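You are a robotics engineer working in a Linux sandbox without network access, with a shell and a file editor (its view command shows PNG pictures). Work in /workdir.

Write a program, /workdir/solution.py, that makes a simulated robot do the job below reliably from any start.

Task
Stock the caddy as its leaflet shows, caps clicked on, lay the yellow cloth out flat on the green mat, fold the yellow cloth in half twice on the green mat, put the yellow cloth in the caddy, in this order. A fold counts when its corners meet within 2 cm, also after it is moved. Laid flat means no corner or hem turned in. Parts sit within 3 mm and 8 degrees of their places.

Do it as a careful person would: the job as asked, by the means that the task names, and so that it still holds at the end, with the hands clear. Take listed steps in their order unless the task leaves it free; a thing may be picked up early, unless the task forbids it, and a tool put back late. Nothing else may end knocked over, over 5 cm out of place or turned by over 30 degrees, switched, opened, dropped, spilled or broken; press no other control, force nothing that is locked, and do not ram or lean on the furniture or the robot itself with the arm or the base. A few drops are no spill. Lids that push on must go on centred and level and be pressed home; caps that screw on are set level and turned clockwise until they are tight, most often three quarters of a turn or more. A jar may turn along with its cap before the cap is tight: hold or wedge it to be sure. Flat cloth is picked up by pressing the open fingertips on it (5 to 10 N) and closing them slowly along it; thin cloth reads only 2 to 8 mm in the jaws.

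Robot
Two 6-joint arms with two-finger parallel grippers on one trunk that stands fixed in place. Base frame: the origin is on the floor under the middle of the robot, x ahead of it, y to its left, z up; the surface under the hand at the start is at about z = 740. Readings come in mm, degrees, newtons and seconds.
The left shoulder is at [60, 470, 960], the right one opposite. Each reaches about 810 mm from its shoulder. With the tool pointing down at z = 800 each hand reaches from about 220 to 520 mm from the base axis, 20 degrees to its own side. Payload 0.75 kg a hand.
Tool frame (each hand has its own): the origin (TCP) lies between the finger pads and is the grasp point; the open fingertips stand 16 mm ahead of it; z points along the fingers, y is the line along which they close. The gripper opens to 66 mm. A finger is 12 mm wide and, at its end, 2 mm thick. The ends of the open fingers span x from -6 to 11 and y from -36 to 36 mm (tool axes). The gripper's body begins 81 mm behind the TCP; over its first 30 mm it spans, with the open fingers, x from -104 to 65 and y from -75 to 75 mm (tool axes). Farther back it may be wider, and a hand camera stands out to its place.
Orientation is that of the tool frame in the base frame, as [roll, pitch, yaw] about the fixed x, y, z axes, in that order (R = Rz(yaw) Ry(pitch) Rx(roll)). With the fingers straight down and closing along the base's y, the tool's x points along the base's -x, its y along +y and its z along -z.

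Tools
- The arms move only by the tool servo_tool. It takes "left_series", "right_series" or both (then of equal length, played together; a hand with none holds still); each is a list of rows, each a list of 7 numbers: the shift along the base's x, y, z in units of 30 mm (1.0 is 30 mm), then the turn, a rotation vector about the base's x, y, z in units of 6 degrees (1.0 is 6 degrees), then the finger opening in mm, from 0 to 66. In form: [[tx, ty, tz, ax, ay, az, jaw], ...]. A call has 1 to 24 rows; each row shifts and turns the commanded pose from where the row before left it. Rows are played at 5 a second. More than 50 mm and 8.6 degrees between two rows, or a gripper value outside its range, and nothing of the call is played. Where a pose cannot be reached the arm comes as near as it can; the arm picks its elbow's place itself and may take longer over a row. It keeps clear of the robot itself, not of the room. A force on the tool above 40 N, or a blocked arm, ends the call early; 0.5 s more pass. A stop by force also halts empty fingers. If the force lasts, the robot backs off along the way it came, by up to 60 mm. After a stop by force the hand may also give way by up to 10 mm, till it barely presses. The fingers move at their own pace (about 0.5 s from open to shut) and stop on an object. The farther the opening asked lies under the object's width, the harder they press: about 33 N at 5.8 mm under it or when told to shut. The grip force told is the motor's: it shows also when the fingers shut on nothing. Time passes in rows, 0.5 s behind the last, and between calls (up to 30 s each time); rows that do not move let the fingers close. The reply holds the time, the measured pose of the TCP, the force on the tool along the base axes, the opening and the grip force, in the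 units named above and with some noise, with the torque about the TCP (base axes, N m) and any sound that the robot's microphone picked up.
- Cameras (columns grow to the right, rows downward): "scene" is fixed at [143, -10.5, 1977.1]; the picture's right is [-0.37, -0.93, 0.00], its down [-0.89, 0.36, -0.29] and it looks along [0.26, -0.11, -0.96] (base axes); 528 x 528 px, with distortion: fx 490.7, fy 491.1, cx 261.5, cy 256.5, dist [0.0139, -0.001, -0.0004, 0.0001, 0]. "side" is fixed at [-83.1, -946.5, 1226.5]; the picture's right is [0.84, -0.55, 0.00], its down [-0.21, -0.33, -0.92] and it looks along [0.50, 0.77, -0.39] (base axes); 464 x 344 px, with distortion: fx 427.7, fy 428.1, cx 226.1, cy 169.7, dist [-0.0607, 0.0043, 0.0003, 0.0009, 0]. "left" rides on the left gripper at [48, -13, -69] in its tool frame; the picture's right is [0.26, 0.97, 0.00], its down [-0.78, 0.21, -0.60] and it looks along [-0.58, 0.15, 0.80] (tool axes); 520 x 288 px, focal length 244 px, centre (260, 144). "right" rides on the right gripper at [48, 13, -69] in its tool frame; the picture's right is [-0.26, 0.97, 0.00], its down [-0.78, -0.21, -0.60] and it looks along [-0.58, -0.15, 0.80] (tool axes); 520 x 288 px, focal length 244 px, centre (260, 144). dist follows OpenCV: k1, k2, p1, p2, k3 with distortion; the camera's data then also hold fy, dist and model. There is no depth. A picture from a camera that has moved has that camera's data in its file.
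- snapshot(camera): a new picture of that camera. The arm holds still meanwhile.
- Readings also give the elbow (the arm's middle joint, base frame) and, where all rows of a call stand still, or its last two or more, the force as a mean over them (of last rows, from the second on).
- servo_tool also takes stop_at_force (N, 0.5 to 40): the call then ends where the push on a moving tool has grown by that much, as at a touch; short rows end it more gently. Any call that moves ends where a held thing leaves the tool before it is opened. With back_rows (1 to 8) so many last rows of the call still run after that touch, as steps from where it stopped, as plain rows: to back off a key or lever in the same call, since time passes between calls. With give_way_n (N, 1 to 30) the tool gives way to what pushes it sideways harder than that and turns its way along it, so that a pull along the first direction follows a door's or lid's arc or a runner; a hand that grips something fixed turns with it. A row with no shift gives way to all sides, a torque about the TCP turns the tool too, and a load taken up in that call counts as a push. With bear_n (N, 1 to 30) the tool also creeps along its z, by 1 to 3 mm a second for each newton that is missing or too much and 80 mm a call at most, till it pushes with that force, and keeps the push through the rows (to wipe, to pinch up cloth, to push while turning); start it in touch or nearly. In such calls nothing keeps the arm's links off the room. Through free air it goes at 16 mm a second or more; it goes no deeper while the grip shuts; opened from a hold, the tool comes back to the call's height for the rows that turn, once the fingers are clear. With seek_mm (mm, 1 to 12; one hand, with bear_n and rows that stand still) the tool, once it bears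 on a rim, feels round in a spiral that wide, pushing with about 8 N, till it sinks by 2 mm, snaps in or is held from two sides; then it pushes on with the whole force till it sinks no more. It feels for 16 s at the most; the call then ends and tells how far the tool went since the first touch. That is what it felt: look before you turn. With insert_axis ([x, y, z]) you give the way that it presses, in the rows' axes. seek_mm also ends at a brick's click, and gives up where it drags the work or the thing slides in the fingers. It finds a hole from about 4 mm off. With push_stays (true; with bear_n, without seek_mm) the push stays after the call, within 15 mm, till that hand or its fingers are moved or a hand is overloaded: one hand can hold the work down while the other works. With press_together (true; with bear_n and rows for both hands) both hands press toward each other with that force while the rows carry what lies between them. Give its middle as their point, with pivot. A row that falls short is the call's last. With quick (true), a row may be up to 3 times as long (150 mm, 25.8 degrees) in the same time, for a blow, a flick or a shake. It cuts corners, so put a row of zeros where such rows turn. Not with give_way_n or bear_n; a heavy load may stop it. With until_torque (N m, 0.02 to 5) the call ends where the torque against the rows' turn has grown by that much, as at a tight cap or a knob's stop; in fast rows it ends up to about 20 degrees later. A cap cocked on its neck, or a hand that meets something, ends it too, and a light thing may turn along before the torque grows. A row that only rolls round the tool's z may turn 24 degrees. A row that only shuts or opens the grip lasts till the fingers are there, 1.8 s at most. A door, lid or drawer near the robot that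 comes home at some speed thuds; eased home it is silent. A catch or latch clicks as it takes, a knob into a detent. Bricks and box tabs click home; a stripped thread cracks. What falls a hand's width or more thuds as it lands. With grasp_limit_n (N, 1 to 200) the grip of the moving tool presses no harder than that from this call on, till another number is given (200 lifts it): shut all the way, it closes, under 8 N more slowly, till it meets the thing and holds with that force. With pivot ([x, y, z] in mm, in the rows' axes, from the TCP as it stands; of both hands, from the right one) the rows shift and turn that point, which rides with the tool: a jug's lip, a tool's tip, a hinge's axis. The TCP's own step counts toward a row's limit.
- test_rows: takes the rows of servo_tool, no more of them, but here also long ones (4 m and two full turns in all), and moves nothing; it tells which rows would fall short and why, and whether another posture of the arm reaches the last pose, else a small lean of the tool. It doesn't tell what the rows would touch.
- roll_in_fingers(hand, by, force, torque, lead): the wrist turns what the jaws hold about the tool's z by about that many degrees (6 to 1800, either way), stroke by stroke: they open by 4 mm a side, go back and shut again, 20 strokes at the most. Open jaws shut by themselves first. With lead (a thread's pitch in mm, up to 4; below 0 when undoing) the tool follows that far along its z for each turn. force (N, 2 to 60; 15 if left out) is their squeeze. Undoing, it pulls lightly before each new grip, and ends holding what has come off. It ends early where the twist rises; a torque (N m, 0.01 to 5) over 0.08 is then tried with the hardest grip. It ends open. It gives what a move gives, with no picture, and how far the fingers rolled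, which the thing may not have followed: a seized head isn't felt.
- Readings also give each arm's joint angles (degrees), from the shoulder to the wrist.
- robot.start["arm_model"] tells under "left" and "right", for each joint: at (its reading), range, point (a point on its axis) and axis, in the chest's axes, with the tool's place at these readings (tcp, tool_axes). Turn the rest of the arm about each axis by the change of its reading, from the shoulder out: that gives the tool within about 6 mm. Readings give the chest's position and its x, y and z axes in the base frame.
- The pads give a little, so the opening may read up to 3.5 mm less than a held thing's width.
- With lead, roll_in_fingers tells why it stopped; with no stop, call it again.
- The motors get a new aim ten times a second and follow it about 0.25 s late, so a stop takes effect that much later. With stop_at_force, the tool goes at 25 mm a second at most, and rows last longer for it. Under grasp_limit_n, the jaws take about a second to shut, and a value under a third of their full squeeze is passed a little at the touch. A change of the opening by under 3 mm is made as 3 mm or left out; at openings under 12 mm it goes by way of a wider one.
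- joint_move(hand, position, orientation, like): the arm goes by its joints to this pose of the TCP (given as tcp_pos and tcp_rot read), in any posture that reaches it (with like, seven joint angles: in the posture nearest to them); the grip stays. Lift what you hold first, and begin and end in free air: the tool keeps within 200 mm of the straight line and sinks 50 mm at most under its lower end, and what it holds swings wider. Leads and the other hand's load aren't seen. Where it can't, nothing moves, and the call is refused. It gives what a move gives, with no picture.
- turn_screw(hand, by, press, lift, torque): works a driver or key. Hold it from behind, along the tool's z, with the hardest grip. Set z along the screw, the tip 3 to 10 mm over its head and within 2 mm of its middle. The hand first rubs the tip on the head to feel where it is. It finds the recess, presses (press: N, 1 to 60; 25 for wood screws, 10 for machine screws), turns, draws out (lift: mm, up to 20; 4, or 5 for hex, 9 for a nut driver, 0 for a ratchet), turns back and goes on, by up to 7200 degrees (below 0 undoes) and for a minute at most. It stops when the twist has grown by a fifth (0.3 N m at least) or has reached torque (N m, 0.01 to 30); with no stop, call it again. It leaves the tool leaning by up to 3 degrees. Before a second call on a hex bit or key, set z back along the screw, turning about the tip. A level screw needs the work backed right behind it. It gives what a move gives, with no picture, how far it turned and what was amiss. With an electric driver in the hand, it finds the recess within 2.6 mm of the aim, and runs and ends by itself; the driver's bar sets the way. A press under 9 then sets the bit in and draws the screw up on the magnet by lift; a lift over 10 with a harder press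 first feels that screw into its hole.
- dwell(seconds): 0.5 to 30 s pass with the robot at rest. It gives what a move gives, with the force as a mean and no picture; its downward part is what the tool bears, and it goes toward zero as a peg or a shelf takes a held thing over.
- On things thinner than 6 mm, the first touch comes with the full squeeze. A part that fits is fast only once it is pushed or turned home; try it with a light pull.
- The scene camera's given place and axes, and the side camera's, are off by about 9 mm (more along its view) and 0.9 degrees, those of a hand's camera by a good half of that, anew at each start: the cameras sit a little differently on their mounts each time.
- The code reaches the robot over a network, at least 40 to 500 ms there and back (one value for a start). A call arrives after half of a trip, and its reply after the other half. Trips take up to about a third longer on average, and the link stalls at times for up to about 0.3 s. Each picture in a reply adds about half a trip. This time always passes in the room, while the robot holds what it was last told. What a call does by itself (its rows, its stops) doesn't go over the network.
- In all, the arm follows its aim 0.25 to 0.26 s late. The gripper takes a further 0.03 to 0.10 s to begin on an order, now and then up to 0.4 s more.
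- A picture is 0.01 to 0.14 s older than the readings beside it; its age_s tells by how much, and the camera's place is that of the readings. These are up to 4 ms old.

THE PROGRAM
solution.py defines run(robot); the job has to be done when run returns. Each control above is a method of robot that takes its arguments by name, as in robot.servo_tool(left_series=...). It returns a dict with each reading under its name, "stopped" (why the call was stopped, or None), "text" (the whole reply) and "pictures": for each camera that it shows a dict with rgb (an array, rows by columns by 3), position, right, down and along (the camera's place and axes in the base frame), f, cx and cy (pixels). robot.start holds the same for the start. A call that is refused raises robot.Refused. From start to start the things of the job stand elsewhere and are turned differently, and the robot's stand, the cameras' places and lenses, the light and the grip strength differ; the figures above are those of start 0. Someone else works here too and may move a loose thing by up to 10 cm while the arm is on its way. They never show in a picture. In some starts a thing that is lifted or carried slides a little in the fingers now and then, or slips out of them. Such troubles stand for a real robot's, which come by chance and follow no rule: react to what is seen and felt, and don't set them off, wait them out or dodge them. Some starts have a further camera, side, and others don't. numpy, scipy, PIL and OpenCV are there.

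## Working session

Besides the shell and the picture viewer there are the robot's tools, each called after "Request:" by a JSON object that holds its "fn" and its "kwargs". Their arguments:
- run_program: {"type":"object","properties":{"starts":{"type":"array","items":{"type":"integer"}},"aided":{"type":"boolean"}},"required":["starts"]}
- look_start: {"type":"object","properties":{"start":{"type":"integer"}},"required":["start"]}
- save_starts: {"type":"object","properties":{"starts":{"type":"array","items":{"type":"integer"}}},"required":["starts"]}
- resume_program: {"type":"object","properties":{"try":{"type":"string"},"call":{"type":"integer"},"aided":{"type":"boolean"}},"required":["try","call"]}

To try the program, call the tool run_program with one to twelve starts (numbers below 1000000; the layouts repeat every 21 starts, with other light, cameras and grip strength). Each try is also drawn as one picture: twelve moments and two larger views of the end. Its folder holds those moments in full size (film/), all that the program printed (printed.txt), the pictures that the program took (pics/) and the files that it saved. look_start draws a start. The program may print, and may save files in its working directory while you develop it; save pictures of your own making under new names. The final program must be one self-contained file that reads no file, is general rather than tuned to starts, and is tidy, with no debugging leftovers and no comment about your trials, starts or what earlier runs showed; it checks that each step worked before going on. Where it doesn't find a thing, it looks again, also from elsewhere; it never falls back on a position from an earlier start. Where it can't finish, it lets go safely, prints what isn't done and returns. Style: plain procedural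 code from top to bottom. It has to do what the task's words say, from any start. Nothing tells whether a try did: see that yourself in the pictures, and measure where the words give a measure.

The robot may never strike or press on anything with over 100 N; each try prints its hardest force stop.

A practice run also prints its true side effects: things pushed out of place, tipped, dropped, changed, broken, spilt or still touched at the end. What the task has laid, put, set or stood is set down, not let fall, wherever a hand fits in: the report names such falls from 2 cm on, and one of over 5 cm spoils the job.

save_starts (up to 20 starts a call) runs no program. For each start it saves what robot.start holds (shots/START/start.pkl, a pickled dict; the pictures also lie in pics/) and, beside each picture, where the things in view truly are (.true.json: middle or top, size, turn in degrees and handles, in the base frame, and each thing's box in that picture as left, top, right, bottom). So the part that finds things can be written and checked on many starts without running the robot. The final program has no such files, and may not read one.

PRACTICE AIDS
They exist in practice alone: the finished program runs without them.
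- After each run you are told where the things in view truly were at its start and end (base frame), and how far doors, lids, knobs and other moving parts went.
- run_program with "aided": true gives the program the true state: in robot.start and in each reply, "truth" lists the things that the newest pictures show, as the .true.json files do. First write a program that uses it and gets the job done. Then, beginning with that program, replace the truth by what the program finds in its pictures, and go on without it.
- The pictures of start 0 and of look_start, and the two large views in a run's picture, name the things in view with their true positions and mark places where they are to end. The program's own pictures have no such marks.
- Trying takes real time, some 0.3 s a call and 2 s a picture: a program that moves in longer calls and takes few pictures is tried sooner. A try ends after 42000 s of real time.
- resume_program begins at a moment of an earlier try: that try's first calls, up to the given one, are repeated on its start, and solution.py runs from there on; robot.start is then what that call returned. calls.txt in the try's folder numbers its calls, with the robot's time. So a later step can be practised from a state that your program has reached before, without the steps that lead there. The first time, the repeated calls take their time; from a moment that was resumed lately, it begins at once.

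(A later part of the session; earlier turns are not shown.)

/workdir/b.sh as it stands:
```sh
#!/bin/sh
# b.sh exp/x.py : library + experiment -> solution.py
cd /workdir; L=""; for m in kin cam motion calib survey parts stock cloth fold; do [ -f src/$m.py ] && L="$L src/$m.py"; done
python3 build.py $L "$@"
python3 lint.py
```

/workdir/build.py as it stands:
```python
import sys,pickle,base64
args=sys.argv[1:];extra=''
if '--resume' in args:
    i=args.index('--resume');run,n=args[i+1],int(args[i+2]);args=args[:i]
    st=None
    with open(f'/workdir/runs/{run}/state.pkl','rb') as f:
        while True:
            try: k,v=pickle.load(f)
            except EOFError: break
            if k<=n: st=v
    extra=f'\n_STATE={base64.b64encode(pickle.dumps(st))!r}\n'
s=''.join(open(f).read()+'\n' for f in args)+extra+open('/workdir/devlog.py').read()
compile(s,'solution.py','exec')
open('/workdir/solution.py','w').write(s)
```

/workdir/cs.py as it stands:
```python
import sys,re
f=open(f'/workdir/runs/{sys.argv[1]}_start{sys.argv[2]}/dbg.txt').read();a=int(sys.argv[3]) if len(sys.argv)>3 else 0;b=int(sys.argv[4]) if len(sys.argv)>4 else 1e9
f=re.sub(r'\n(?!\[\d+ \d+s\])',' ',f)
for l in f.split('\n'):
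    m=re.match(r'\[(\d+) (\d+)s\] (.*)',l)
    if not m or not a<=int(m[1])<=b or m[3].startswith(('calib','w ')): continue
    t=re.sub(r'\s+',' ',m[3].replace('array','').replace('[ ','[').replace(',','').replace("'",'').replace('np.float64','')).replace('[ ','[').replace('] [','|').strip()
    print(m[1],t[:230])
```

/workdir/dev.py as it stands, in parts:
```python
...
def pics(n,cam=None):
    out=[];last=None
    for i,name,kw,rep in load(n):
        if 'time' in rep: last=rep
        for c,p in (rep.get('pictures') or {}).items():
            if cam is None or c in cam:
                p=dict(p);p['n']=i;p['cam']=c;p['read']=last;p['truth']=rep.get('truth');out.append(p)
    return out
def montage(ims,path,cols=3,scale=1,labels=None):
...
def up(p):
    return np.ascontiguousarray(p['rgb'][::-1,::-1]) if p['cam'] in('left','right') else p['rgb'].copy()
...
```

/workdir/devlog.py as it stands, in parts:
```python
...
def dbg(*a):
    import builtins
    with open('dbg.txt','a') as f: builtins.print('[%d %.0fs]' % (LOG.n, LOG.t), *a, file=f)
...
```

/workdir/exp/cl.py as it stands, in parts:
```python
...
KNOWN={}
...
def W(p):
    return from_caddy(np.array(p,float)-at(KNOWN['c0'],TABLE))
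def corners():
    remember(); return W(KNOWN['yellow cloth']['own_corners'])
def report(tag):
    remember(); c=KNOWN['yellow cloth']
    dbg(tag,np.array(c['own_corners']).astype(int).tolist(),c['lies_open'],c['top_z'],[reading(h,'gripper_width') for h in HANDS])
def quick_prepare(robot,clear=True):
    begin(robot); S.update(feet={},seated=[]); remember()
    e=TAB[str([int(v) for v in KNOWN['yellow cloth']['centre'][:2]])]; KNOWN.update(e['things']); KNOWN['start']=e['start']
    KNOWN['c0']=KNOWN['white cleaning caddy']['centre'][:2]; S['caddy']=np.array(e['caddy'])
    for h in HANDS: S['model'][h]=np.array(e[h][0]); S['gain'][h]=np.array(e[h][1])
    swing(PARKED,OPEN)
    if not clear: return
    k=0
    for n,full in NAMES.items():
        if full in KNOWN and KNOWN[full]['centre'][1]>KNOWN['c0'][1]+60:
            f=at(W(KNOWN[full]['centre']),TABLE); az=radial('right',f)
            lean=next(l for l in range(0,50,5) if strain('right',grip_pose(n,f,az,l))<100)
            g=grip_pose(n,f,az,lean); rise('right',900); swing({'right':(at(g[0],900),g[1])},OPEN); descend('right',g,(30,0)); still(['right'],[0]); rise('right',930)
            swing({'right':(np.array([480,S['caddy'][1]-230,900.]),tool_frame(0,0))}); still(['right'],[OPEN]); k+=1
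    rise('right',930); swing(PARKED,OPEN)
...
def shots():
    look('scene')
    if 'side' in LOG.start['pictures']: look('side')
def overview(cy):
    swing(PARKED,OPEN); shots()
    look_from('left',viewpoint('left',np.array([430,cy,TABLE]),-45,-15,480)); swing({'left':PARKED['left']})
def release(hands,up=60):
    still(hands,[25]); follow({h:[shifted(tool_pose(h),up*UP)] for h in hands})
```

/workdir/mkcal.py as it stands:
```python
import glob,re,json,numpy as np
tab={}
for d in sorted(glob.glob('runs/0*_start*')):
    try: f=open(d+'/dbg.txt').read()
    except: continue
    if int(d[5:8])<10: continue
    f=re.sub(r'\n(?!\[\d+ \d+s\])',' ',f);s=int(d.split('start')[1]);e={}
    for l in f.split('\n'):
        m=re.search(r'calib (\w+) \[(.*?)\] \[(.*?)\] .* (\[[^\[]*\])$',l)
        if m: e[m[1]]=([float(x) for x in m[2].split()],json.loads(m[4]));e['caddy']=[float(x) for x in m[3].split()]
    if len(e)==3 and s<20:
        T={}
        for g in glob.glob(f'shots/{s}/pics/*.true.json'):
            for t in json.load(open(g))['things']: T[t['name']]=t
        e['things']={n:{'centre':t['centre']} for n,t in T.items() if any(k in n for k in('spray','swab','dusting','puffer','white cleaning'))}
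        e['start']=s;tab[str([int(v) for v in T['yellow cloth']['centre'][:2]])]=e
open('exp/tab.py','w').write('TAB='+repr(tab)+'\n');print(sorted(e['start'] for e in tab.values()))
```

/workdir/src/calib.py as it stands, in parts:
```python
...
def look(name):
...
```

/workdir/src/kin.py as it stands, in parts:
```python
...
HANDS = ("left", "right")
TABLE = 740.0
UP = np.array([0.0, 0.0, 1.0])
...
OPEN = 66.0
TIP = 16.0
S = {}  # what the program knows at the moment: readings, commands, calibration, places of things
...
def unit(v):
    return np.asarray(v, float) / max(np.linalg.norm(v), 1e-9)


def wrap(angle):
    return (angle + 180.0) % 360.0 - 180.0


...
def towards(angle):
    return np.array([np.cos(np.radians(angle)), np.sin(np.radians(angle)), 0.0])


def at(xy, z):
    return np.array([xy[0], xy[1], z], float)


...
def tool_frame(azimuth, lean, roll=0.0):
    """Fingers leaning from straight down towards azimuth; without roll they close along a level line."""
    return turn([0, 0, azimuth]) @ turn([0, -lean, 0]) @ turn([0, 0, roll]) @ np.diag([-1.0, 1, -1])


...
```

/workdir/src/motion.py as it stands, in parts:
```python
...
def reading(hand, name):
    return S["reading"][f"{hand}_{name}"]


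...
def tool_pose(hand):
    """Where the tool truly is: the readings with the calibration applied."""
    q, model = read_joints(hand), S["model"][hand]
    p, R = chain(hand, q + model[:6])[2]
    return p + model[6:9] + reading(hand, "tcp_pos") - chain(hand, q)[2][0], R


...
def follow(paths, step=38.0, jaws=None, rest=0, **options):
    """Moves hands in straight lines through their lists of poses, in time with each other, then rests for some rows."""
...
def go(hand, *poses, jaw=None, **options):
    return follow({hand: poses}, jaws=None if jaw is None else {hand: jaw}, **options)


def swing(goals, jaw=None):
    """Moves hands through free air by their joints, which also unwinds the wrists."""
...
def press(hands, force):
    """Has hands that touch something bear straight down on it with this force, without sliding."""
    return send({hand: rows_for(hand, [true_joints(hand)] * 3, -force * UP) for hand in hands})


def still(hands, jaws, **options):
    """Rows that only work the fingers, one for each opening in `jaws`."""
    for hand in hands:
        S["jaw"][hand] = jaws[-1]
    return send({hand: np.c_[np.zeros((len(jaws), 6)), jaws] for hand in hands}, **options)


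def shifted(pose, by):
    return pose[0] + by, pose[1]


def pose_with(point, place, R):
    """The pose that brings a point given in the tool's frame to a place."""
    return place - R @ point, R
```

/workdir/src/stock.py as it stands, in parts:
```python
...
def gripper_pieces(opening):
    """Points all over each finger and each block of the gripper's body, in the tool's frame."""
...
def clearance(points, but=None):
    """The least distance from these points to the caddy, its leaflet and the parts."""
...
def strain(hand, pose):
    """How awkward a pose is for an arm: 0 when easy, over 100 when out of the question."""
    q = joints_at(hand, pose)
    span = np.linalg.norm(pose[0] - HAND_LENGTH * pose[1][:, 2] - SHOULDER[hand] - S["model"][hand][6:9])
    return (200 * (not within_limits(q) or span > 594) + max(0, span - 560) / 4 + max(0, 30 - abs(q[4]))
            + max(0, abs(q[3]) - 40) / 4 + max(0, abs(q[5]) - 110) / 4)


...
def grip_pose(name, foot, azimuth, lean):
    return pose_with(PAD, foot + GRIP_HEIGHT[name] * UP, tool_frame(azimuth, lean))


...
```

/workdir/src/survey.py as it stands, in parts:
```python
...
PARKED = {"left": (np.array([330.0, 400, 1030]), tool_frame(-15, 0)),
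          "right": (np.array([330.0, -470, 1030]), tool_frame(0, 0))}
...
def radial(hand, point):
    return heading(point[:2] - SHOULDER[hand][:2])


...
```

View /workdir/v/a.jpg

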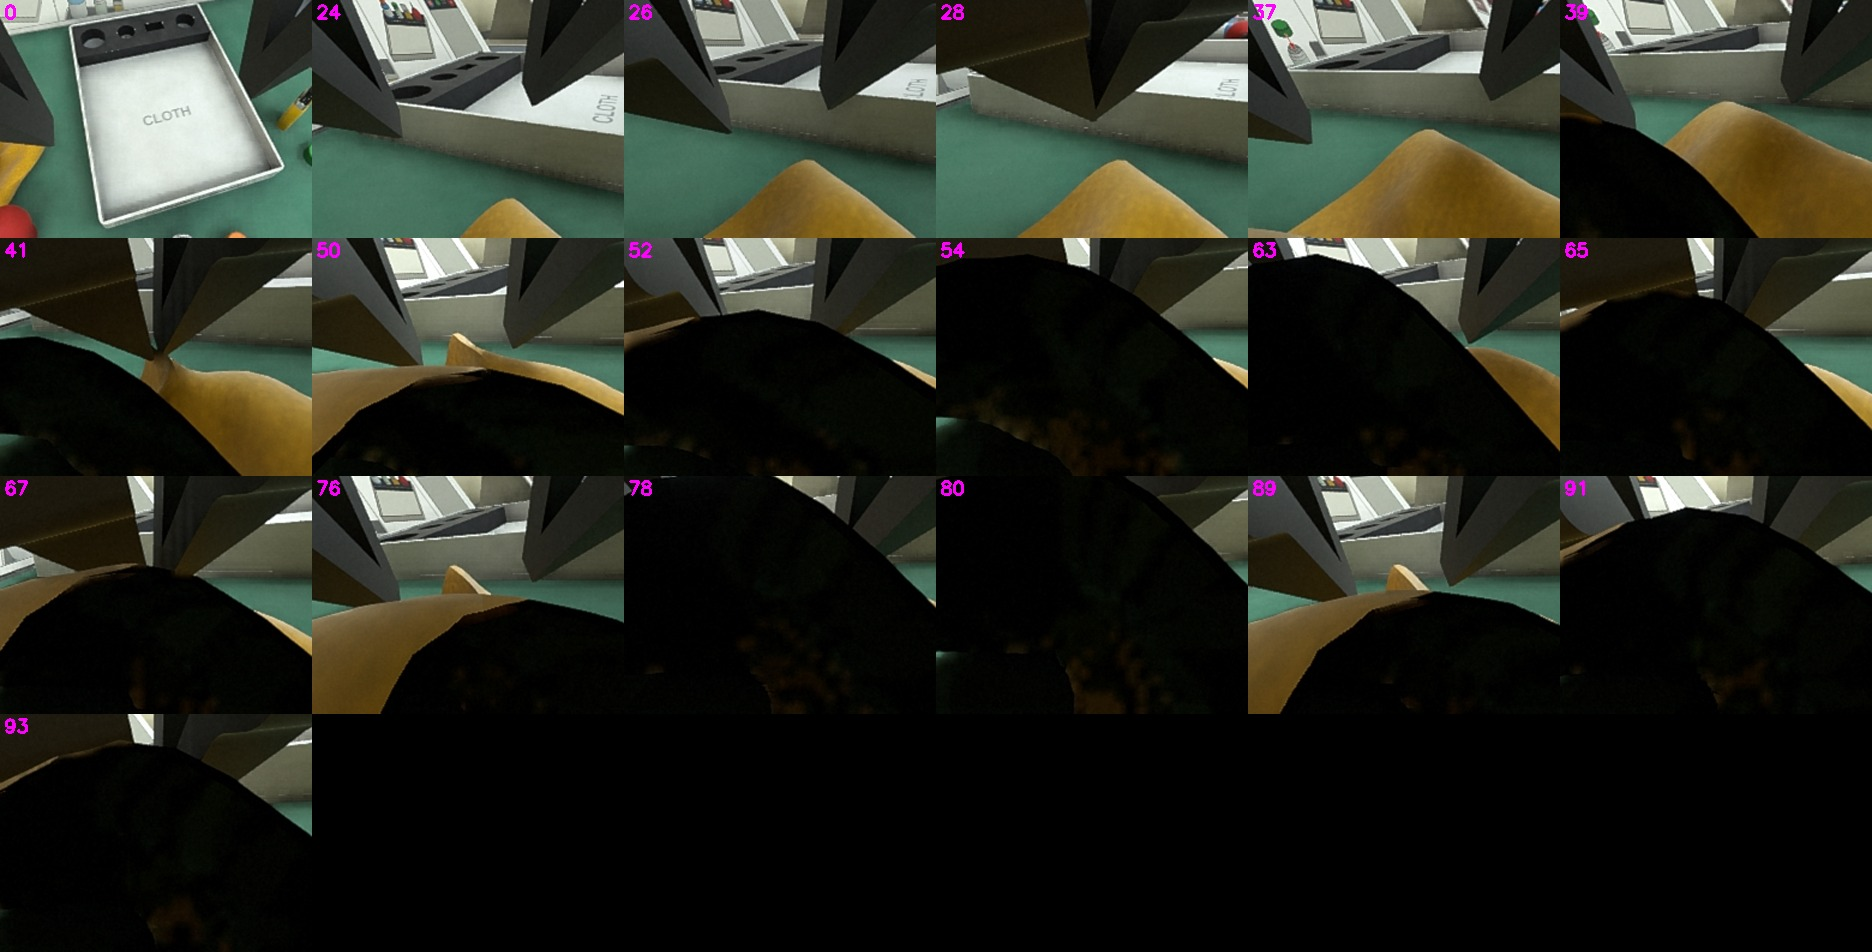

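```bash
cd /workdir && sed -i "s/t=re.sub(r'\\\\s+',' ',m\[3\]/t=re.sub(r'\\\\s+',' ',re.sub(r'STOP.*?(held thing|joint \\\\d|stretched|other arm|body|limit at \\\\d+|blocked).*',r'STOP \\\\1',m[3])/" cs.py; python3 cs.py 013 10 | head -3; python3 - <<'E'
from dev import *
P=pics('runs/013_start10',['right'])[1:]
montage([up(p)[110:288,130:390] for p in P],'v/a.jpg',6,1.1,[p['n'] for p in P])
E
```

```text
20 STOP stretched
26 TRY (30 44 7 1) az 5 lean 25 [[393 67 741|338 8 763|504 -44 741|445 79 744]] 0.26 804.0 [65.9 65.9]
30 down [8.6 0.4 2.1|-9.5 -13.8 12.0]
```

View /workdir/v/a.jpg

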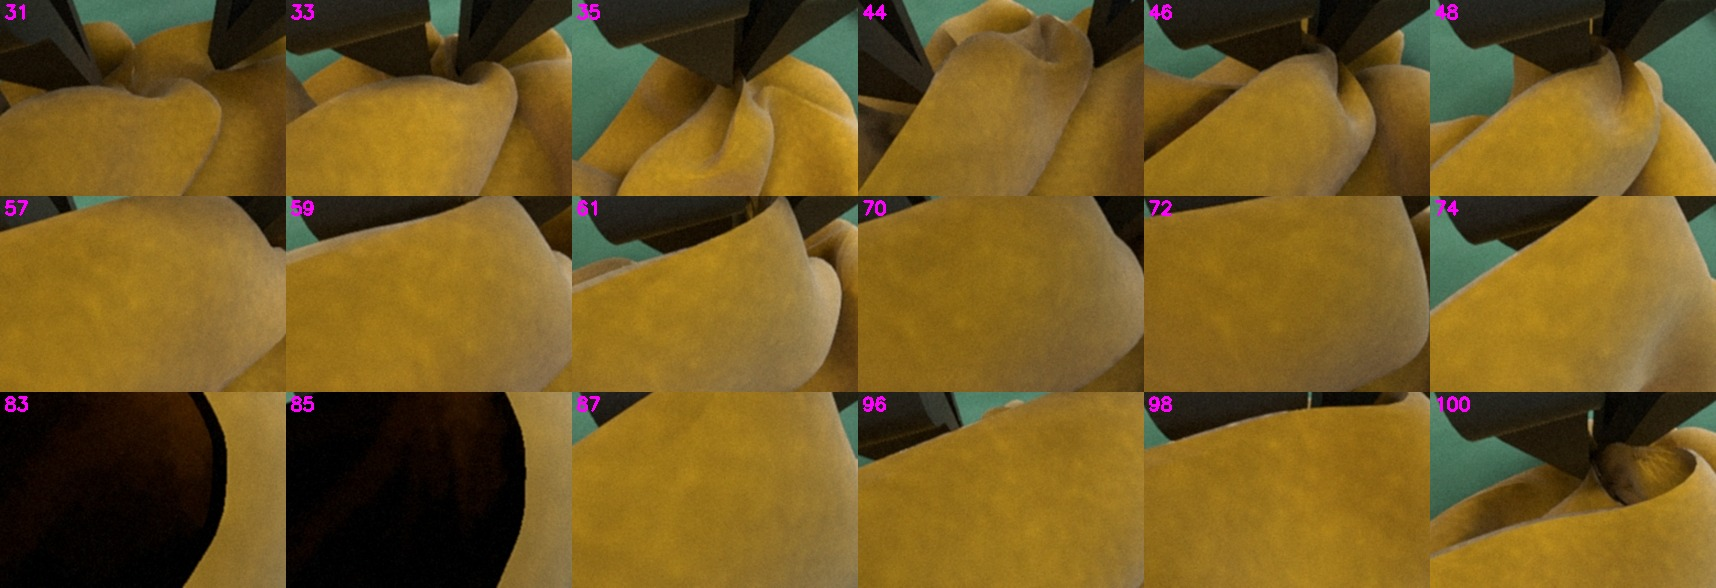

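```bash
cd /workdir
cat > src/cloth.py <<'E'

# ---------------------------------------------------------------- handling the cloth

SIDE = 275.0
LEFTWARD = {"left": 1, "right": -1}


def tip_pose(place, azimuth, lean):
    """The pose that puts the lowest part of the fingers' ends at a place."""
    return pose_with(np.array([5 + np.clip(lean / 3, -5, 5), 0, TIP]), np.asarray(place, float), tool_frame(azimuth, lean))


def tip_of(hand):
    p, R = tool_pose(hand)
    return p + R @ [5, 0, TIP]


def stance_cost(hand, places, azimuth, lean, opening=44):
    """How unfit a way of holding the hand is for having its fingertips at these places."""
    poses = [tip_pose(place, azimuth, lean) for place in places]
    points = np.vstack(gripper_pieces(opening))
    return (max(strain(hand, pose) + 4 * max(0, 10 - clearance(points @ pose[1].T + pose[0])) for pose in poses)
            + abs(lean) / 4 + abs(wrap(azimuth - radial(hand, places[0]))) / 30)


def best_stance(hand, places, azimuths=None):
    """The cost, azimuth and lean of the best way of holding the hand for these places."""
    azimuths = radial(hand, places[0]) + np.arange(-45, 46, 15) if azimuths is None else azimuths
    return min((stance_cost(hand, places, azimuth, lean), azimuth, lean) for azimuth in azimuths for lean in range(0, 37, 4))


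def pinch(poses, opening=44, force=7, bear=True):
    """Presses the open fingertips on the cloth at these poses and closes them slowly along it."""
    for height in (30, 12, 2):
        follow({hand: [shifted(pose, height * UP)] for hand, pose in poses.items()}, step=26,
               jaws={hand: opening for hand in poses})
    closing = list(np.arange(opening - 4.5, 3, -4.5)) + [0, 0, 0]
    if bear:
        done = still(poses, [opening] * 4 + closing, bear_n=force, insert_axis=[0, 0, -1], grasp_limit_n=200)
    else:
        press(poses, force)
        done = still(poses, closing, grasp_limit_n=200)
    if not done:
        still(poses, [0, 0, 0])
    dbg("pinch", [(h, tip_of(h) - poses[h][0] - poses[h][1] @ [5, 0, TIP], reading(h, "gripper_width"), reading(h, "contact_force")) for h in poses])
E
python3 - <<'E'
s=open('/workdir/exp/cl.py').read()
s=s.replace("    swing(PARKED,OPEN)\n    if not clear","    S['leaflet']=S['caddy'][0]+158; swing(PARKED,OPEN)\n    if not clear")
s=s.replace("lean=next(l for l in range(0,50,5) if strain('right',grip_pose(n,f,az,l))<100)","lean=next(l for l in range(0,50,5) if strain('right',shifted(grip_pose(n,f,az,l),110*UP))<100)")
open('/workdir/exp/cl.py','w').write(s)
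E
cat > exp/c3.py <<'E'
def take(h,k,trials):
    for inset,opening,force,bear in trials:
        look('scene'); c=corners(); d=unit(at(W(KNOWN['yellow cloth']['centre'])-c[k],0)); p=at(c[k]+inset*d,TABLE)
        cost,az,lean=best_stance(h,[p,p+70*UP]); report('TRY %s %s az %d lean %d cost %d'%(h,(inset,opening,force,bear),az,lean,cost))
        pose=tip_pose(p-4*towards(radial(h,p)),az,lean); back=shifted(pose,130*UP-90*towards(az))
        swing({h:back},OPEN); look(h); go(h,shifted(pose,70*UP))
        pinch({h:pose},opening,force,bear); look(h)
        go(h,shifted(pose,75*UP),step=18); look(h); report('lift')
        if corners()[k][2]>770: return az,lean
        go(h,shifted(pose,10*UP),step=25); still([h],[40]); go(h,shifted(pose,90*UP))
def run(robot):
    quick_prepare(robot); st=KNOWN['start']; cy=max(S['caddy'][1]+285,10); xn=S['caddy'][0]-242+30
    T={15:[(28,44,7,0),(38,60,7,1),(30,44,10,1)],7:[(28,44,7,1),(38,60,7,1),(30,44,10,1)],6:[(22,32,7,1),(28,44,7,1),(38,60,7,1)],1:[(22,32,7,0),(28,44,7,1),(38,60,7,1)]}[st]
    a=take('left',1,[(18,40,6,0),(28,44,7,1)])
    if not a: return
    go('left',tip_pose((370,cy+70,TABLE+80),-55,20),step=25); shots()
    b=take('right',2,T)
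    if not b: return
    AZ={'left':-45,'right':45}
    def both(path,half,**kw): return follow({h:[tip_pose((x,cy+LEFTWARD[h]*half,TABLE+z),AZ[h],lean) for x,z,lean in path] for h in HANDS},**kw)
    both([(450,200,30),(480,330,45)],85,step=28); shots(); report('up')
    last=None
    for k in range(10):
        follow({h:[shifted(tool_pose(h),np.array([0,7.*LEFTWARD[h],0]))] for h in HANDS})
        w=np.linalg.norm(tip_of('left')-tip_of('right')); c=corners(); f=reading('right','contact_force')[1]-reading('left','contact_force')[1]
        dbg('span',round(w),'corners',round(np.linalg.norm(c[1]-c[2])),'F',reading('left','contact_force'),reading('right','contact_force'))
        if k==2: last=f
        if k>2 and f>last+14: break
    shots(); look('left'); look('right'); half=w/2-3
    both([(560,290,45),(470,150,32),(390,55,22),(xn+22,6,15)],half,step=25); shots(); report('laid')
    release(HANDS); report('released'); overview(cy); report('flat')
E
./b.sh exp/tab.py exp/cl.py exp/c3.py
```

```text
undefined _STATE in restore
```

Request:
{"fn": "run_program", "kwargs": {"starts": [15,7,6,1], "aided": true}}

```text
start 15: the program ran to its end; ended at 123 s after 77 calls; force stops 0; side effects: none; picture: runs/014_start15/film.png
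truly, at the start (base frame, mm): blue spray bottle middle [283.0, -411.0, 793.0], turned 3.0 degrees; swab tube middle [311.0, -313.0, 781.0], turned 9.0 degrees; yellow dusting brush middle [306.0, -249.0, 785.0], turned -104.0 degrees; red air puffer middle [370.0, 14.0, 796.0], turned -150.0 degrees; orange spray cap middle [453.0, -416.0, 752.0], turned -160.0 degrees; green swab lid middle [318.0, -465.0, 748.0], turned 35.0 degrees; yellow cloth middle [495.0, -28.0, 756.0], its own corners [[451.0, 11.0, 741.0], [421.0, -64.0, 752.0], [611.0, -95.0, 741.0], [497.0, 40.0, 741.0]], 27% lying open; green mat top [574.0, 15.0, 740.0], turned -90.0 degrees; caddy top [471.0, -260.0, 744.0], turned -90.0 degrees; white cleaning caddy middle [500.0, -260.0, 754.0], turned -90.0 degrees
truly, at the end (base frame, mm): blue spray bottle middle [283.0, -411.0, 793.0], turned 3.0 degrees; swab tube middle [311.0, -313.0, 781.0], turned 9.0 degrees; yellow dusting brush middle [306.0, -249.0, 785.0], turned -104.0 degrees; red air puffer middle [394.0, -499.0, 760.0], turned -82.0 degrees; orange spray cap middle [453.0, -416.0, 752.0], turned -160.0 degrees; green swab lid middle [318.0, -465.0, 748.0], turned 35.0 degrees; yellow cloth middle [348.0, -1.0, 752.0], its own corners [[495.0, 94.0, 746.0], [326.0, 78.0, 787.0], [251.0, -74.0, 726.0], [466.0, -58.0, 754.0]], 50% lying open; green mat top [574.0, 15.0, 740.0], turned -90.0 degrees; caddy top [471.0, -260.0, 744.0], turned -90.0 degrees; brass thumb nut middle [357.0, -570.0, 750.0], turned -90.0 degrees; burnt processor middle [262.0, -583.0, 755.0], turned -90.0 degrees; pink chip rest middle [262.0, -583.0, 746.0], turned -90.0 degrees; brass thumb nut middle [357.0, -626.0, 750.0], turned -90.0 degrees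; finned aluminium block middle [447.0, -598.0, 757.0], turned -86.0 degrees; white cleaning caddy middle [500.0, -260.0, 754.0], turned -90.0 degrees; black clamp bar middle [257.0, -768.0, 744.0], turned -88.0 degrees

start 7: the program crashed; ended at 101 s after 71 calls; force stops 0; side effects: none; picture: runs/014_start7/film.png
truly, at the start (base frame, mm): blue spray bottle middle [301.0, -373.0, 793.0], turned -42.0 degrees; swab tube middle [459.0, -466.0, 781.0], turned 52.0 degrees; yellow dusting brush middle [287.0, -252.0, 785.0], turned -85.0 degrees; red air puffer middle [358.0, 7.0, 796.0], turned 175.0 degrees; orange spray cap middle [387.0, -417.0, 752.0], turned 33.0 degrees; green swab lid middle [330.0, -227.0, 748.0], turned -19.0 degrees; yellow cloth middle [488.0, 7.0, 757.0], its own corners [[452.0, 72.0, 741.0], [431.0, -51.0, 750.0], [536.0, -79.0, 741.0], [547.0, 57.0, 741.0]], 30% lying open; green mat top [574.0, 15.0, 740.0], turned -90.0 degrees; caddy top [471.0, -260.0, 744.0], turned -90.0 degrees; white cleaning caddy middle [500.0, -260.0, 754.0], turned -90.0 degrees
truly, at the end (base frame, mm): blue spray bottle middle [301.0, -373.0, 793.0], turned -42.0 degrees; swab tube middle [436.0, -413.0, 752.0], turned 25.0 degrees; yellow dusting brush middle [287.0, -252.0, 785.0], turned -85.0 degrees; red air puffer middle [498.0, -424.0, 762.0], turned 148.0 degrees; orange spray cap middle [387.0, -417.0, 752.0], turned 33.0 degrees; green swab lid middle [330.0, -227.0, 748.0], turned -19.0 degrees; yellow cloth middle [416.0, -79.0, 751.0], its own corners [[552.0, -29.0, 741.0], [470.0, -72.0, 741.0], [226.0, -118.0, 731.0], [461.0, -99.0, 741.0]], 33% lying open; green mat top [574.0, 15.0, 740.0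], turned -90.0 degrees; caddy top [471.0, -260.0, 744.0], turned -90.0 degrees; brass thumb nut middle [357.0, -570.0, 750.0], turned -90.0 degrees; burnt processor middle [262.0, -583.0, 755.0], turned -90.0 degrees; pink chip rest middle [262.0, -583.0, 746.0], turned -90.0 degrees; brass thumb nut middle [357.0, -626.0, 750.0], turned -90.0 degrees; finned aluminium block middle [447.0, -598.0, 757.0], turned -86.0 degrees; white cleaning caddy middle [500.0, -260.0, 754.0], turned -90.0 degrees; black clamp bar middle [257.0, -768.0, 744.0], turned -88.0 degrees
Traceback (most recent call last):
  File "solution.py", line 213, in call
    reply = getattr(S["robot"], tool)(**arguments)
  File "solution.py", line 1428, in g
    rep = f(**kw); s.n += 1
Refused: it found no way there; nothing moved

During handling of the above exception, another exception occurred:

Traceback (most recent call last):
  File "solution.py", line 1442, in run
    _run(lg)
    ~~~~^^^^
  File "solution.py", line 1414, in run
    release(HANDS); report('released'); overview(cy); report('flat')
                                        ~~~~~~~~^^^^
  File "solution.py", line 1380, in overview
    look_from('left',viewpoint('left',np.array([430,cy,TABLE]),-45,-15,480)); swing({'left':PARKED['left']})
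    ~~~~~~~~~^^^^^^^^^^^^^^^^^^^^^^^^^^^^^^^^^^^^^^^^^^^^^^^^^^^^^^^^^^^^^^^
  File "solution.py", line 653, in look_from
    swing({hand: pose}, OPEN)
    ~~~~~^^^^^^^^^^^^^^^^^^^^
  File "solution.py", line 332, in swing
    call("joint_move", hand=hand, position=p.tolist(), like=like.tolist(),
    ~~~~^^^^^^^^^^^^^^^^^^^^^^^^^^^^^^^^^^^^^^^^^^^^^^^^^^^^^^^^^^^^^^^^^^
  File "solution.py", line 215, in call
    raise Stuck(f"{tool} was refused: {refusal}")
<run_path>.Stuck: joint_move was refused: it found no way there; nothing moved

start 6: the program ran to its end; ended at 127 s after 99 calls; force stops 0; side effects: none; picture: runs/014_start6/film.png
truly, at the start (base frame, mm): blue spray bottle middle [288.0, -202.0, 793.0], turned -95.0 degrees; swab tube middle [374.0, -412.0, 781.0], turned -82.0 degrees; yellow dusting brush middle [292.0, -328.0, 785.0], turned -67.0 degrees; red air puffer middle [394.0, -41.0, 796.0], turned -152.0 degrees; orange spray cap middle [329.0, -424.0, 752.0], turned -143.0 degrees; green swab lid middle [361.0, -104.0, 748.0], turned 57.0 degrees; yellow cloth middle [506.0, 65.0, 756.0], its own corners [[463.0, 108.0, 741.0], [424.0, 38.0, 754.0], [586.0, -8.0, 741.0], [534.0, 128.0, 742.0]], 29% lying open; green mat top [574.0, 15.0, 740.0], turned -90.0 degrees; caddy top [471.0, -260.0, 744.0], turned -90.0 degrees; white cleaning caddy middle [500.0, -260.0, 754.0], turned -90.0 degrees; caddy leaflet middle [764.0, -210.0, 873.0], turned -95.0 degrees
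truly, at the end (base frame, mm): blue spray bottle middle [288.0, -202.0, 793.0], turned -95.0 degrees; swab tube middle [374.0, -412.0, 781.0], turned -82.0 degrees; yellow dusting brush middle [292.0, -328.0, 785.0], turned -67.0 degrees; red air puffer middle [563.0, -532.0, 763.0], turned -10.0 degrees; orange spray cap middle [329.0, -424.0, 752.0], turned -143.0 degrees; green swab lid middle [472.0, -490.0, 748.0], turned 7.0 degrees; yellow cloth middle [474.0, 150.0, 753.0], its own corners [[521.0, 247.0, 741.0], [301.0, 175.0, 742.0], [564.0, 196.0, 743.0], [528.0, 71.0, 741.0]], 37% lying open; green mat top [574.0, 15.0, 740.0], turned -90.0 degrees; caddy top [471.0, -260.0, 744.0], turned -90.0 degrees; brass thumb nut middle [357.0, -570.0, 750.0], turned -90.0 degrees; burnt processor middle [262.0, -583.0, 755.0], turned -90.0 degrees; pink chip rest middle [262.0, -583.0, 746.0], turned -90.0 degrees; brass thumb nut middle [357.0, -626.0, 750.0], turned -90.0 degrees; finned aluminium block middle [447.0, -601.0, 757.0], turned -90.0 degrees; white cleaning caddy middle [500.0, -260.0, 754.0], turned -90.0 degrees; black clamp bar middle [257.0, -768.0, 744.0], turned -88.0 degrees

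start 1: the program ran to its end; ended at 146 s after 93 calls; force stops 0; side effects: none; picture: runs/014_start1/film.png
truly, at the start (base frame, mm): blue spray bottle middle [412.0, -444.0, 793.0], turned 9.0 degrees; swab tube middle [510.0, -413.0, 781.0], turned 136.0 degrees; yellow dusting brush middle [323.0, -205.0, 785.0], turned -73.0 degrees; red air puffer middle [404.0, 41.0, 796.0], turned -85.0 degrees; orange spray cap middle [329.0, -28.0, 752.0], turned -75.0 degrees; green swab lid middle [328.0, -149.0, 748.0], turned 165.0 degrees; yellow cloth middle [509.0, -32.0, 756.0], its own corners [[458.0, 3.0, 741.0], [438.0, -77.0, 749.0], [621.0, -75.0, 741.0], [522.0, 33.0, 741.0]], 27% lying open; green mat top [574.0, 16.0, 740.0], turned -90.0 degrees; caddy top [471.0, -260.0, 744.0], turned -90.0 degrees; white cleaning caddy middle [500.0, -260.0, 754.0], turned -90.0 degrees
truly, at the end (base frame, mm): blue spray bottle middle [412.0, -444.0, 793.0], turned 9.0 degrees; swab tube middle [510.0, -413.0, 781.0], turned 136.0 degrees; yellow dusting brush middle [323.0, -205.0, 785.0], turned -73.0 degrees; red air puffer middle [567.0, -574.0, 762.0], turned -3.0 degrees; orange spray cap middle [482.0, -537.0, 752.0], turned 136.0 degrees; green swab lid middle [482.0, -490.0, 747.0], turned 112.0 degrees; yellow cloth middle [382.0, 14.0, 748.0], its own corners [[527.0, 132.0, 741.0], [322.0, 154.0, 750.0], [269.0, -73.0, 741.0], [490.0, -110.0, 741.0]], 69% lying open; green mat top [574.0, 16.0, 740.0], turned -90.0 degrees; caddy top [471.0, -260.0, 744.0], turned -90.0 degrees; brass thumb nut middle [357.0, -570.0, 750.0], turned -90.0 degrees; burnt processor middle [262.0, -583.0, 755.0], turned -90.0 degrees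; pink chip rest middle [262.0, -583.0, 746.0], turned -90.0 degrees; brass thumb nut middle [357.0, -626.0, 750.0], turned -90.0 degrees; finned aluminium block middle [447.0, -599.0, 757.0], turned -87.0 degrees; white cleaning caddy middle [500.0, -260.0, 754.0], turned -90.0 degrees; black clamp bar middle [257.0, -768.0, 744.0], turned -88.0 degrees
```

```bash
cd /workdir; for s in 1 15; do python3 cs.py 014 $s | cut -c1-135; done; for s in 7 6; do python3 cs.py 014 $s | grep -E "TRY|pinch|lift|STOP|up" | cut -c1-135; done; python3 - <<'E'
from dev import *
ims=[];lab=[]
for s in (1,15):
    P=pics('runs/014_start%d'%s,['side','left'])
    S_=[p for p in P if p['cam']=='side'][-4:]
    ims+=[p['rgb'][:288,20:330] for p in S_]+[up(P[-1])[:,105:415]];lab+=[p['n'] for p in S_]+['']
montage(ims,'v/a.jpg',5,1.2,lab)
E
```

```text
25 TRY left (18 40 6 0) az -54 lean 28 cost 7 [[458 3 741|438 -77 749|621 -75 741|522 33 741]] 0.27 796.0 [66.1 66.1]
33 pinch [(left ([-4. -2.9 -0. ]) 1.4 [-9.2 10.4 6.3])]
36 lift [[456 2 741|450 -59 809|621 -75 741|522 33 741]] 0.28 823.0 [1.4 66.1]
40 TRY right (22 32 7 0) az 44 lean 24 cost 6 [[422 23 744|385 102 833|539 -54 741|525 40 741]] 0.29 846.0 [1.4 66.1]
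48 pinch [(right ([1.8 -1.6 -2.3]) 0.0 [-6.4 -8.4 10.2])]
51 lift [[422 23 744|385 103 835|531 -57 741|525 40 741]] 0.29 848.0 [1.4 0.0]
55 TRY right (28 44 7 1) az 45 lean 24 cost 6 [[422 23 744|385 103 835|531 -57 741|525 40 741]] 0.29 849.0 [1.4 39.9]
62 pinch [(right ([0.7 5.3 -2.3]) 2.1 [-2.9 -2.6 11.0])]
65 lift [[421 23 742|385 103 837|511 -48 789|528 41 741]] 0.26 850.0 [1.4 2.1]
68 up [[485 16 799|495 108 1062|499 -53 1061|499 -34 907]] 0.16 1094.0 [1.4 2.1]
69 span 166 corners 176 F [11.8 -9.1 1.2|11.2 11.6 3.3]
70 span 178 corners 189 F [10.7 -9.0 1.7|11.0 11.7 3.4]
71 span 188 corners 198 F [11.6 -8.5 3.2|11.0 12.1 2.4]
72 span 198 corners 207 F [11.4 -9.6 3.3|11.3 11.8 3.8]
73 span 202 corners 211 F [11.7 -11.6 3.2|9.9 13.6 3.7]
74 span 206 corners 215 F [11.4 -12.7 3.0|10.3 14.9 2.8]
75 span 214 corners 222 F [10.9 -14.6 1.9|10.4 16.5 3.0]
76 span 216 corners 223 F [10.1 -15.6 1.7|10.3 18.0 2.7]
77 span 245 corners 257 F [11.9 -14.7 2.3|11.2 16.2 2.1]
78 span 245 corners 262 F [11.4 -15.6 2.2|10.7 17.3 3.1]
85 laid [[524 126 741|316 160 760|282 -98 741|494 -109 741]] 0.64 788.0 [1.4 2.4]
87 released [[527 132 741|322 154 750|269 -73 741|490 -110 741]] 0.69 773.0 [25.5 25.5]
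91 STOP joint 5
93 flat [[527 132 741|322 154 750|269 -73 741|490 -110 741]] 0.69 773.0 [65.5 65.5]
11 TRY left (18 40 6 0) az -54 lean 28 cost 7 [[451 11 741|421 -64 752|611 -95 741|497 40 741]] 0.27 795.0 [66.1 65.9]
19 pinch [(left ([0.2 -2. 1. ]) 1.4 [0.4 -1.3 9.1])]
22 lift [[449 10 741|425 -43 817|611 -95 741|496 40 741]] 0.28 829.0 [1.4 65.9]
26 TRY right (28 44 7 0) az 46 lean 16 cost 4 [[416 25 751|367 103 842|495 -55 741|502 54 741]] 0.28 854.0 [1.4 65.9]
34 pinch [(right ([1.1 0.4 -2.2]) 1.8 [4.2 4.5 10.6])]
37 lift [[415 25 749|367 104 844|475 -70 744|505 55 741]] 0.25 855.0 [1.4 1.8]
41 TRY right (38 60 7 1) az 48 lean 12 cost 3 [[414 25 749|367 104 845|475 -63 741|505 55 741]] 0.29 856.0 [1.4 39.8]
48 pinch [(right ([4. 5.7 -1.6]) 3.8 [-2.5 -2.7 9.8])]
51 lift [[415 24 744|367 104 846|431 -96 787|512 53 741]] 0.26 855.0 [1.4 2.5]
54 up [[485 16 863|477 113 1071|450 -105 1031|547 20 951]] 0.16 1113.0 [1.4 2.5]
55 span 163 corners 234 F [9.4 -9.0 1.9|10.6 11.4 3.3]
56 span 177 corners 241 F [10.0 -9.4 2.7|11.4 12.2 3.7]
57 span 186 corners 245 F [9.4 -10.4 3.0|10.6 12.5 3.0]
58 span 193 corners 247 F [9.8 -11.1 2.9|11.2 13.9 3.1]
59 span 197 corners 247 F [9.9 -12.7 3.3|11.1 14.7 3.6]
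60 span 205 corners 244 F [9.4 -13.5 3.1|11.5 15.3 1.4]
61 span 208 corners 244 F [10.1 -16.1 4.3|10.8 18.7 2.4]
62 span 211 corners 246 F [9.5 -17.8 3.4|10.8 20.4 2.1]
69 laid [[502 92 745|309 140 768|284 -86 741|481 -56 748]] 0.46 798.0 [1.3 2.5]
70 STOP None [(right hand out of reach approached as far as the arm can "row 1 (row 1: the arm cant take that pose from this posture; s
71 released [[495 94 746|326 78 787|251 -74 726|466 -58 754]] 0.5 787.0 [25.2 24.7]
75 STOP joint 5
77 flat [[495 94 746|326 78 787|251 -74 726|466 -58 754]] 0.5 787.0 [66.1 66.1]
11 TRY left (18 40 6 0) az -53 lean 28 cost 7 [[452 72 741|431 -51 750|536 -79 741|547 57 741]] 0.3 797.0 [66.0 65.8]
19 pinch [(left ([2. 0.6 -2. ]) 1.5 [-4.0 4.6 7.7])]
22 lift [[453 72 741|412 -11 821|536 -79 741|547 57 741]] 0.3 821.0 [1.5 65.8]
26 TRY right (28 44 7 1) az 44 lean 20 cost 5 [[453 78 741|336 122 819|511 -58 741|547 57 741]] 0.32 830.0 [1.5 65.8]
33 pinch [(right ([6.9 6.3 -3.1]) 2.0 [-8.1 -7.5 10.1])]
36 lift [[453 78 741|338 126 823|485 -72 741|549 57 741]] 0.3 833.0 [1.5 2.0]
40 TRY right (38 60 7 1) az 46 lean 16 cost 4 [[453 78 741|335 124 824|480 -72 743|549 57 741]] 0.33 833.0 [1.5 39.8]
47 pinch [(right ([-0.3 8.8 -3.2]) 3.3 [-3.4 -0.8 10.2])]
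50 lift [[453 78 741|332 119 823|480 -88 788|556 54 741]] 0.31 837.0 [1.5 2.2]
53 up [[513 18 805|445 115 1048|451 -110 1043|546 -97 929]] 0.16 1108.0 [1.5 2.2]
56 STOP held thing
70 STOP joint 5
18 TRY left (18 40 6 0) az -48 lean 4 cost 1 [[463 108 741|424 38 754|586 -8 741|534 128 742]] 0.29 793.0 [66.0 66.0]
26 pinch [(left ([10.8 7. 2.8]) 3.0 [-2.1 5.3 10.3])]
29 lift [[462 108 741|427 41 807|586 -8 741|534 128 741]] 0.31 823.0 [2.8 66.0]
33 TRY right (22 32 7 1) az 45 lean 36 cost 11 [[454 106 741|374 95 828|567 -6 741|539 132 741]] 0.3 848.0 [2.8 66.0]
40 pinch [(right ([6.1 0.1 -1.8]) 0.0 [-6.7 -7.9 11.5])]
43 lift [[454 106 741|374 95 829|558 -13 741|539 133 741]] 0.3 849.0 [2.8 0.0]
47 TRY right (28 44 7 1) az 30 lean 36 cost 10 [[454 106 741|374 95 830|558 -13 741|539 133 741]] 0.3 849.0 [2.8 40.0]
54 pinch [(right ([8.5 0.3 -1.2]) 1.8 [-6.5 -9.2 11.0])]
57 lift [[454 106 741|374 95 831|526 -39 749|545 133 741]] 0.29 851.0 [2.8 1.8]
61 TRY right (38 60 7 1) az 46 lean 32 cost 8 [[454 106 741|374 95 831|535 -30 741|545 133 741]] 0.31 851.0 [2.8 39.8]
68 pinch [(right ([6.5 1.9 -1.5]) 5.2 [-2.5 -2.8 10.3])]
71 lift [[453 106 741|375 95 832|503 -20 779|562 121 742]] 0.28 852.0 [2.8 3.8]
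74 up [[503 93 853|490 103 1066|473 -80 1044|538 -40 928]] 0.15 1098.0 [2.8 3.8]
84 STOP held thing
97 STOP joint 5
```

View /workdir/v/a.jpg

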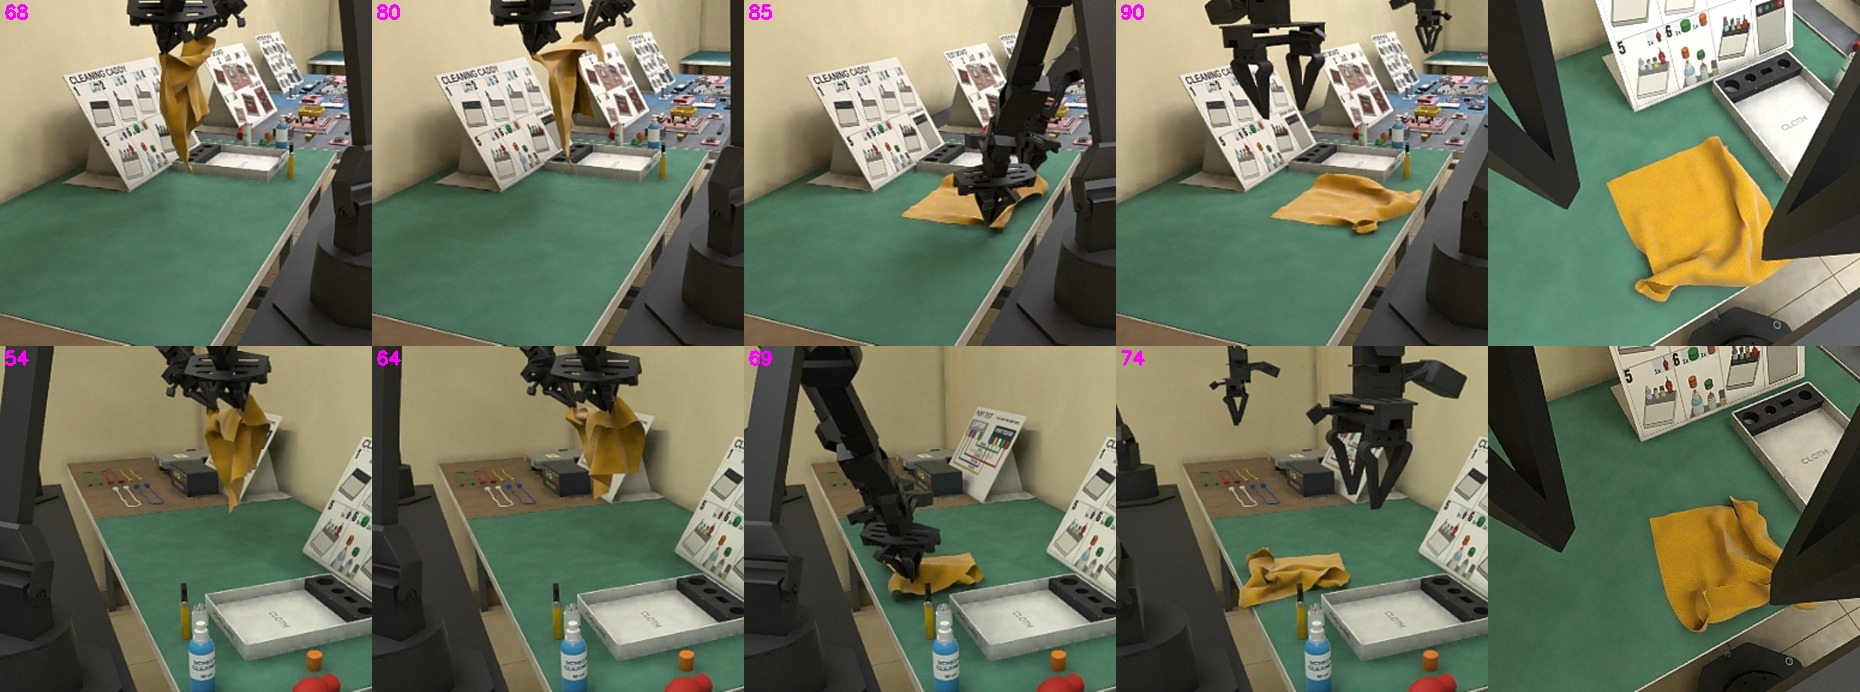

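```bash
cd /workdir && python3 - <<'E'
from dev import *
ims=[];lab=[]
for s,a,b in ((15,26,52),(7,26,51),(1,40,66)):
    P=[p for p in pics('runs/014_start%d'%s,['right']) if a<=p['n']<=b]
    ims+=[up(p)[60:288,110:410] for p in P];lab+=['%d %d z%d'%(s,p['n'],p['read']['right_tcp_pos'][2]) for p in P]
montage(ims,'v/a.jpg',6,1.05,lab)
E
```

```text
(no output)
```

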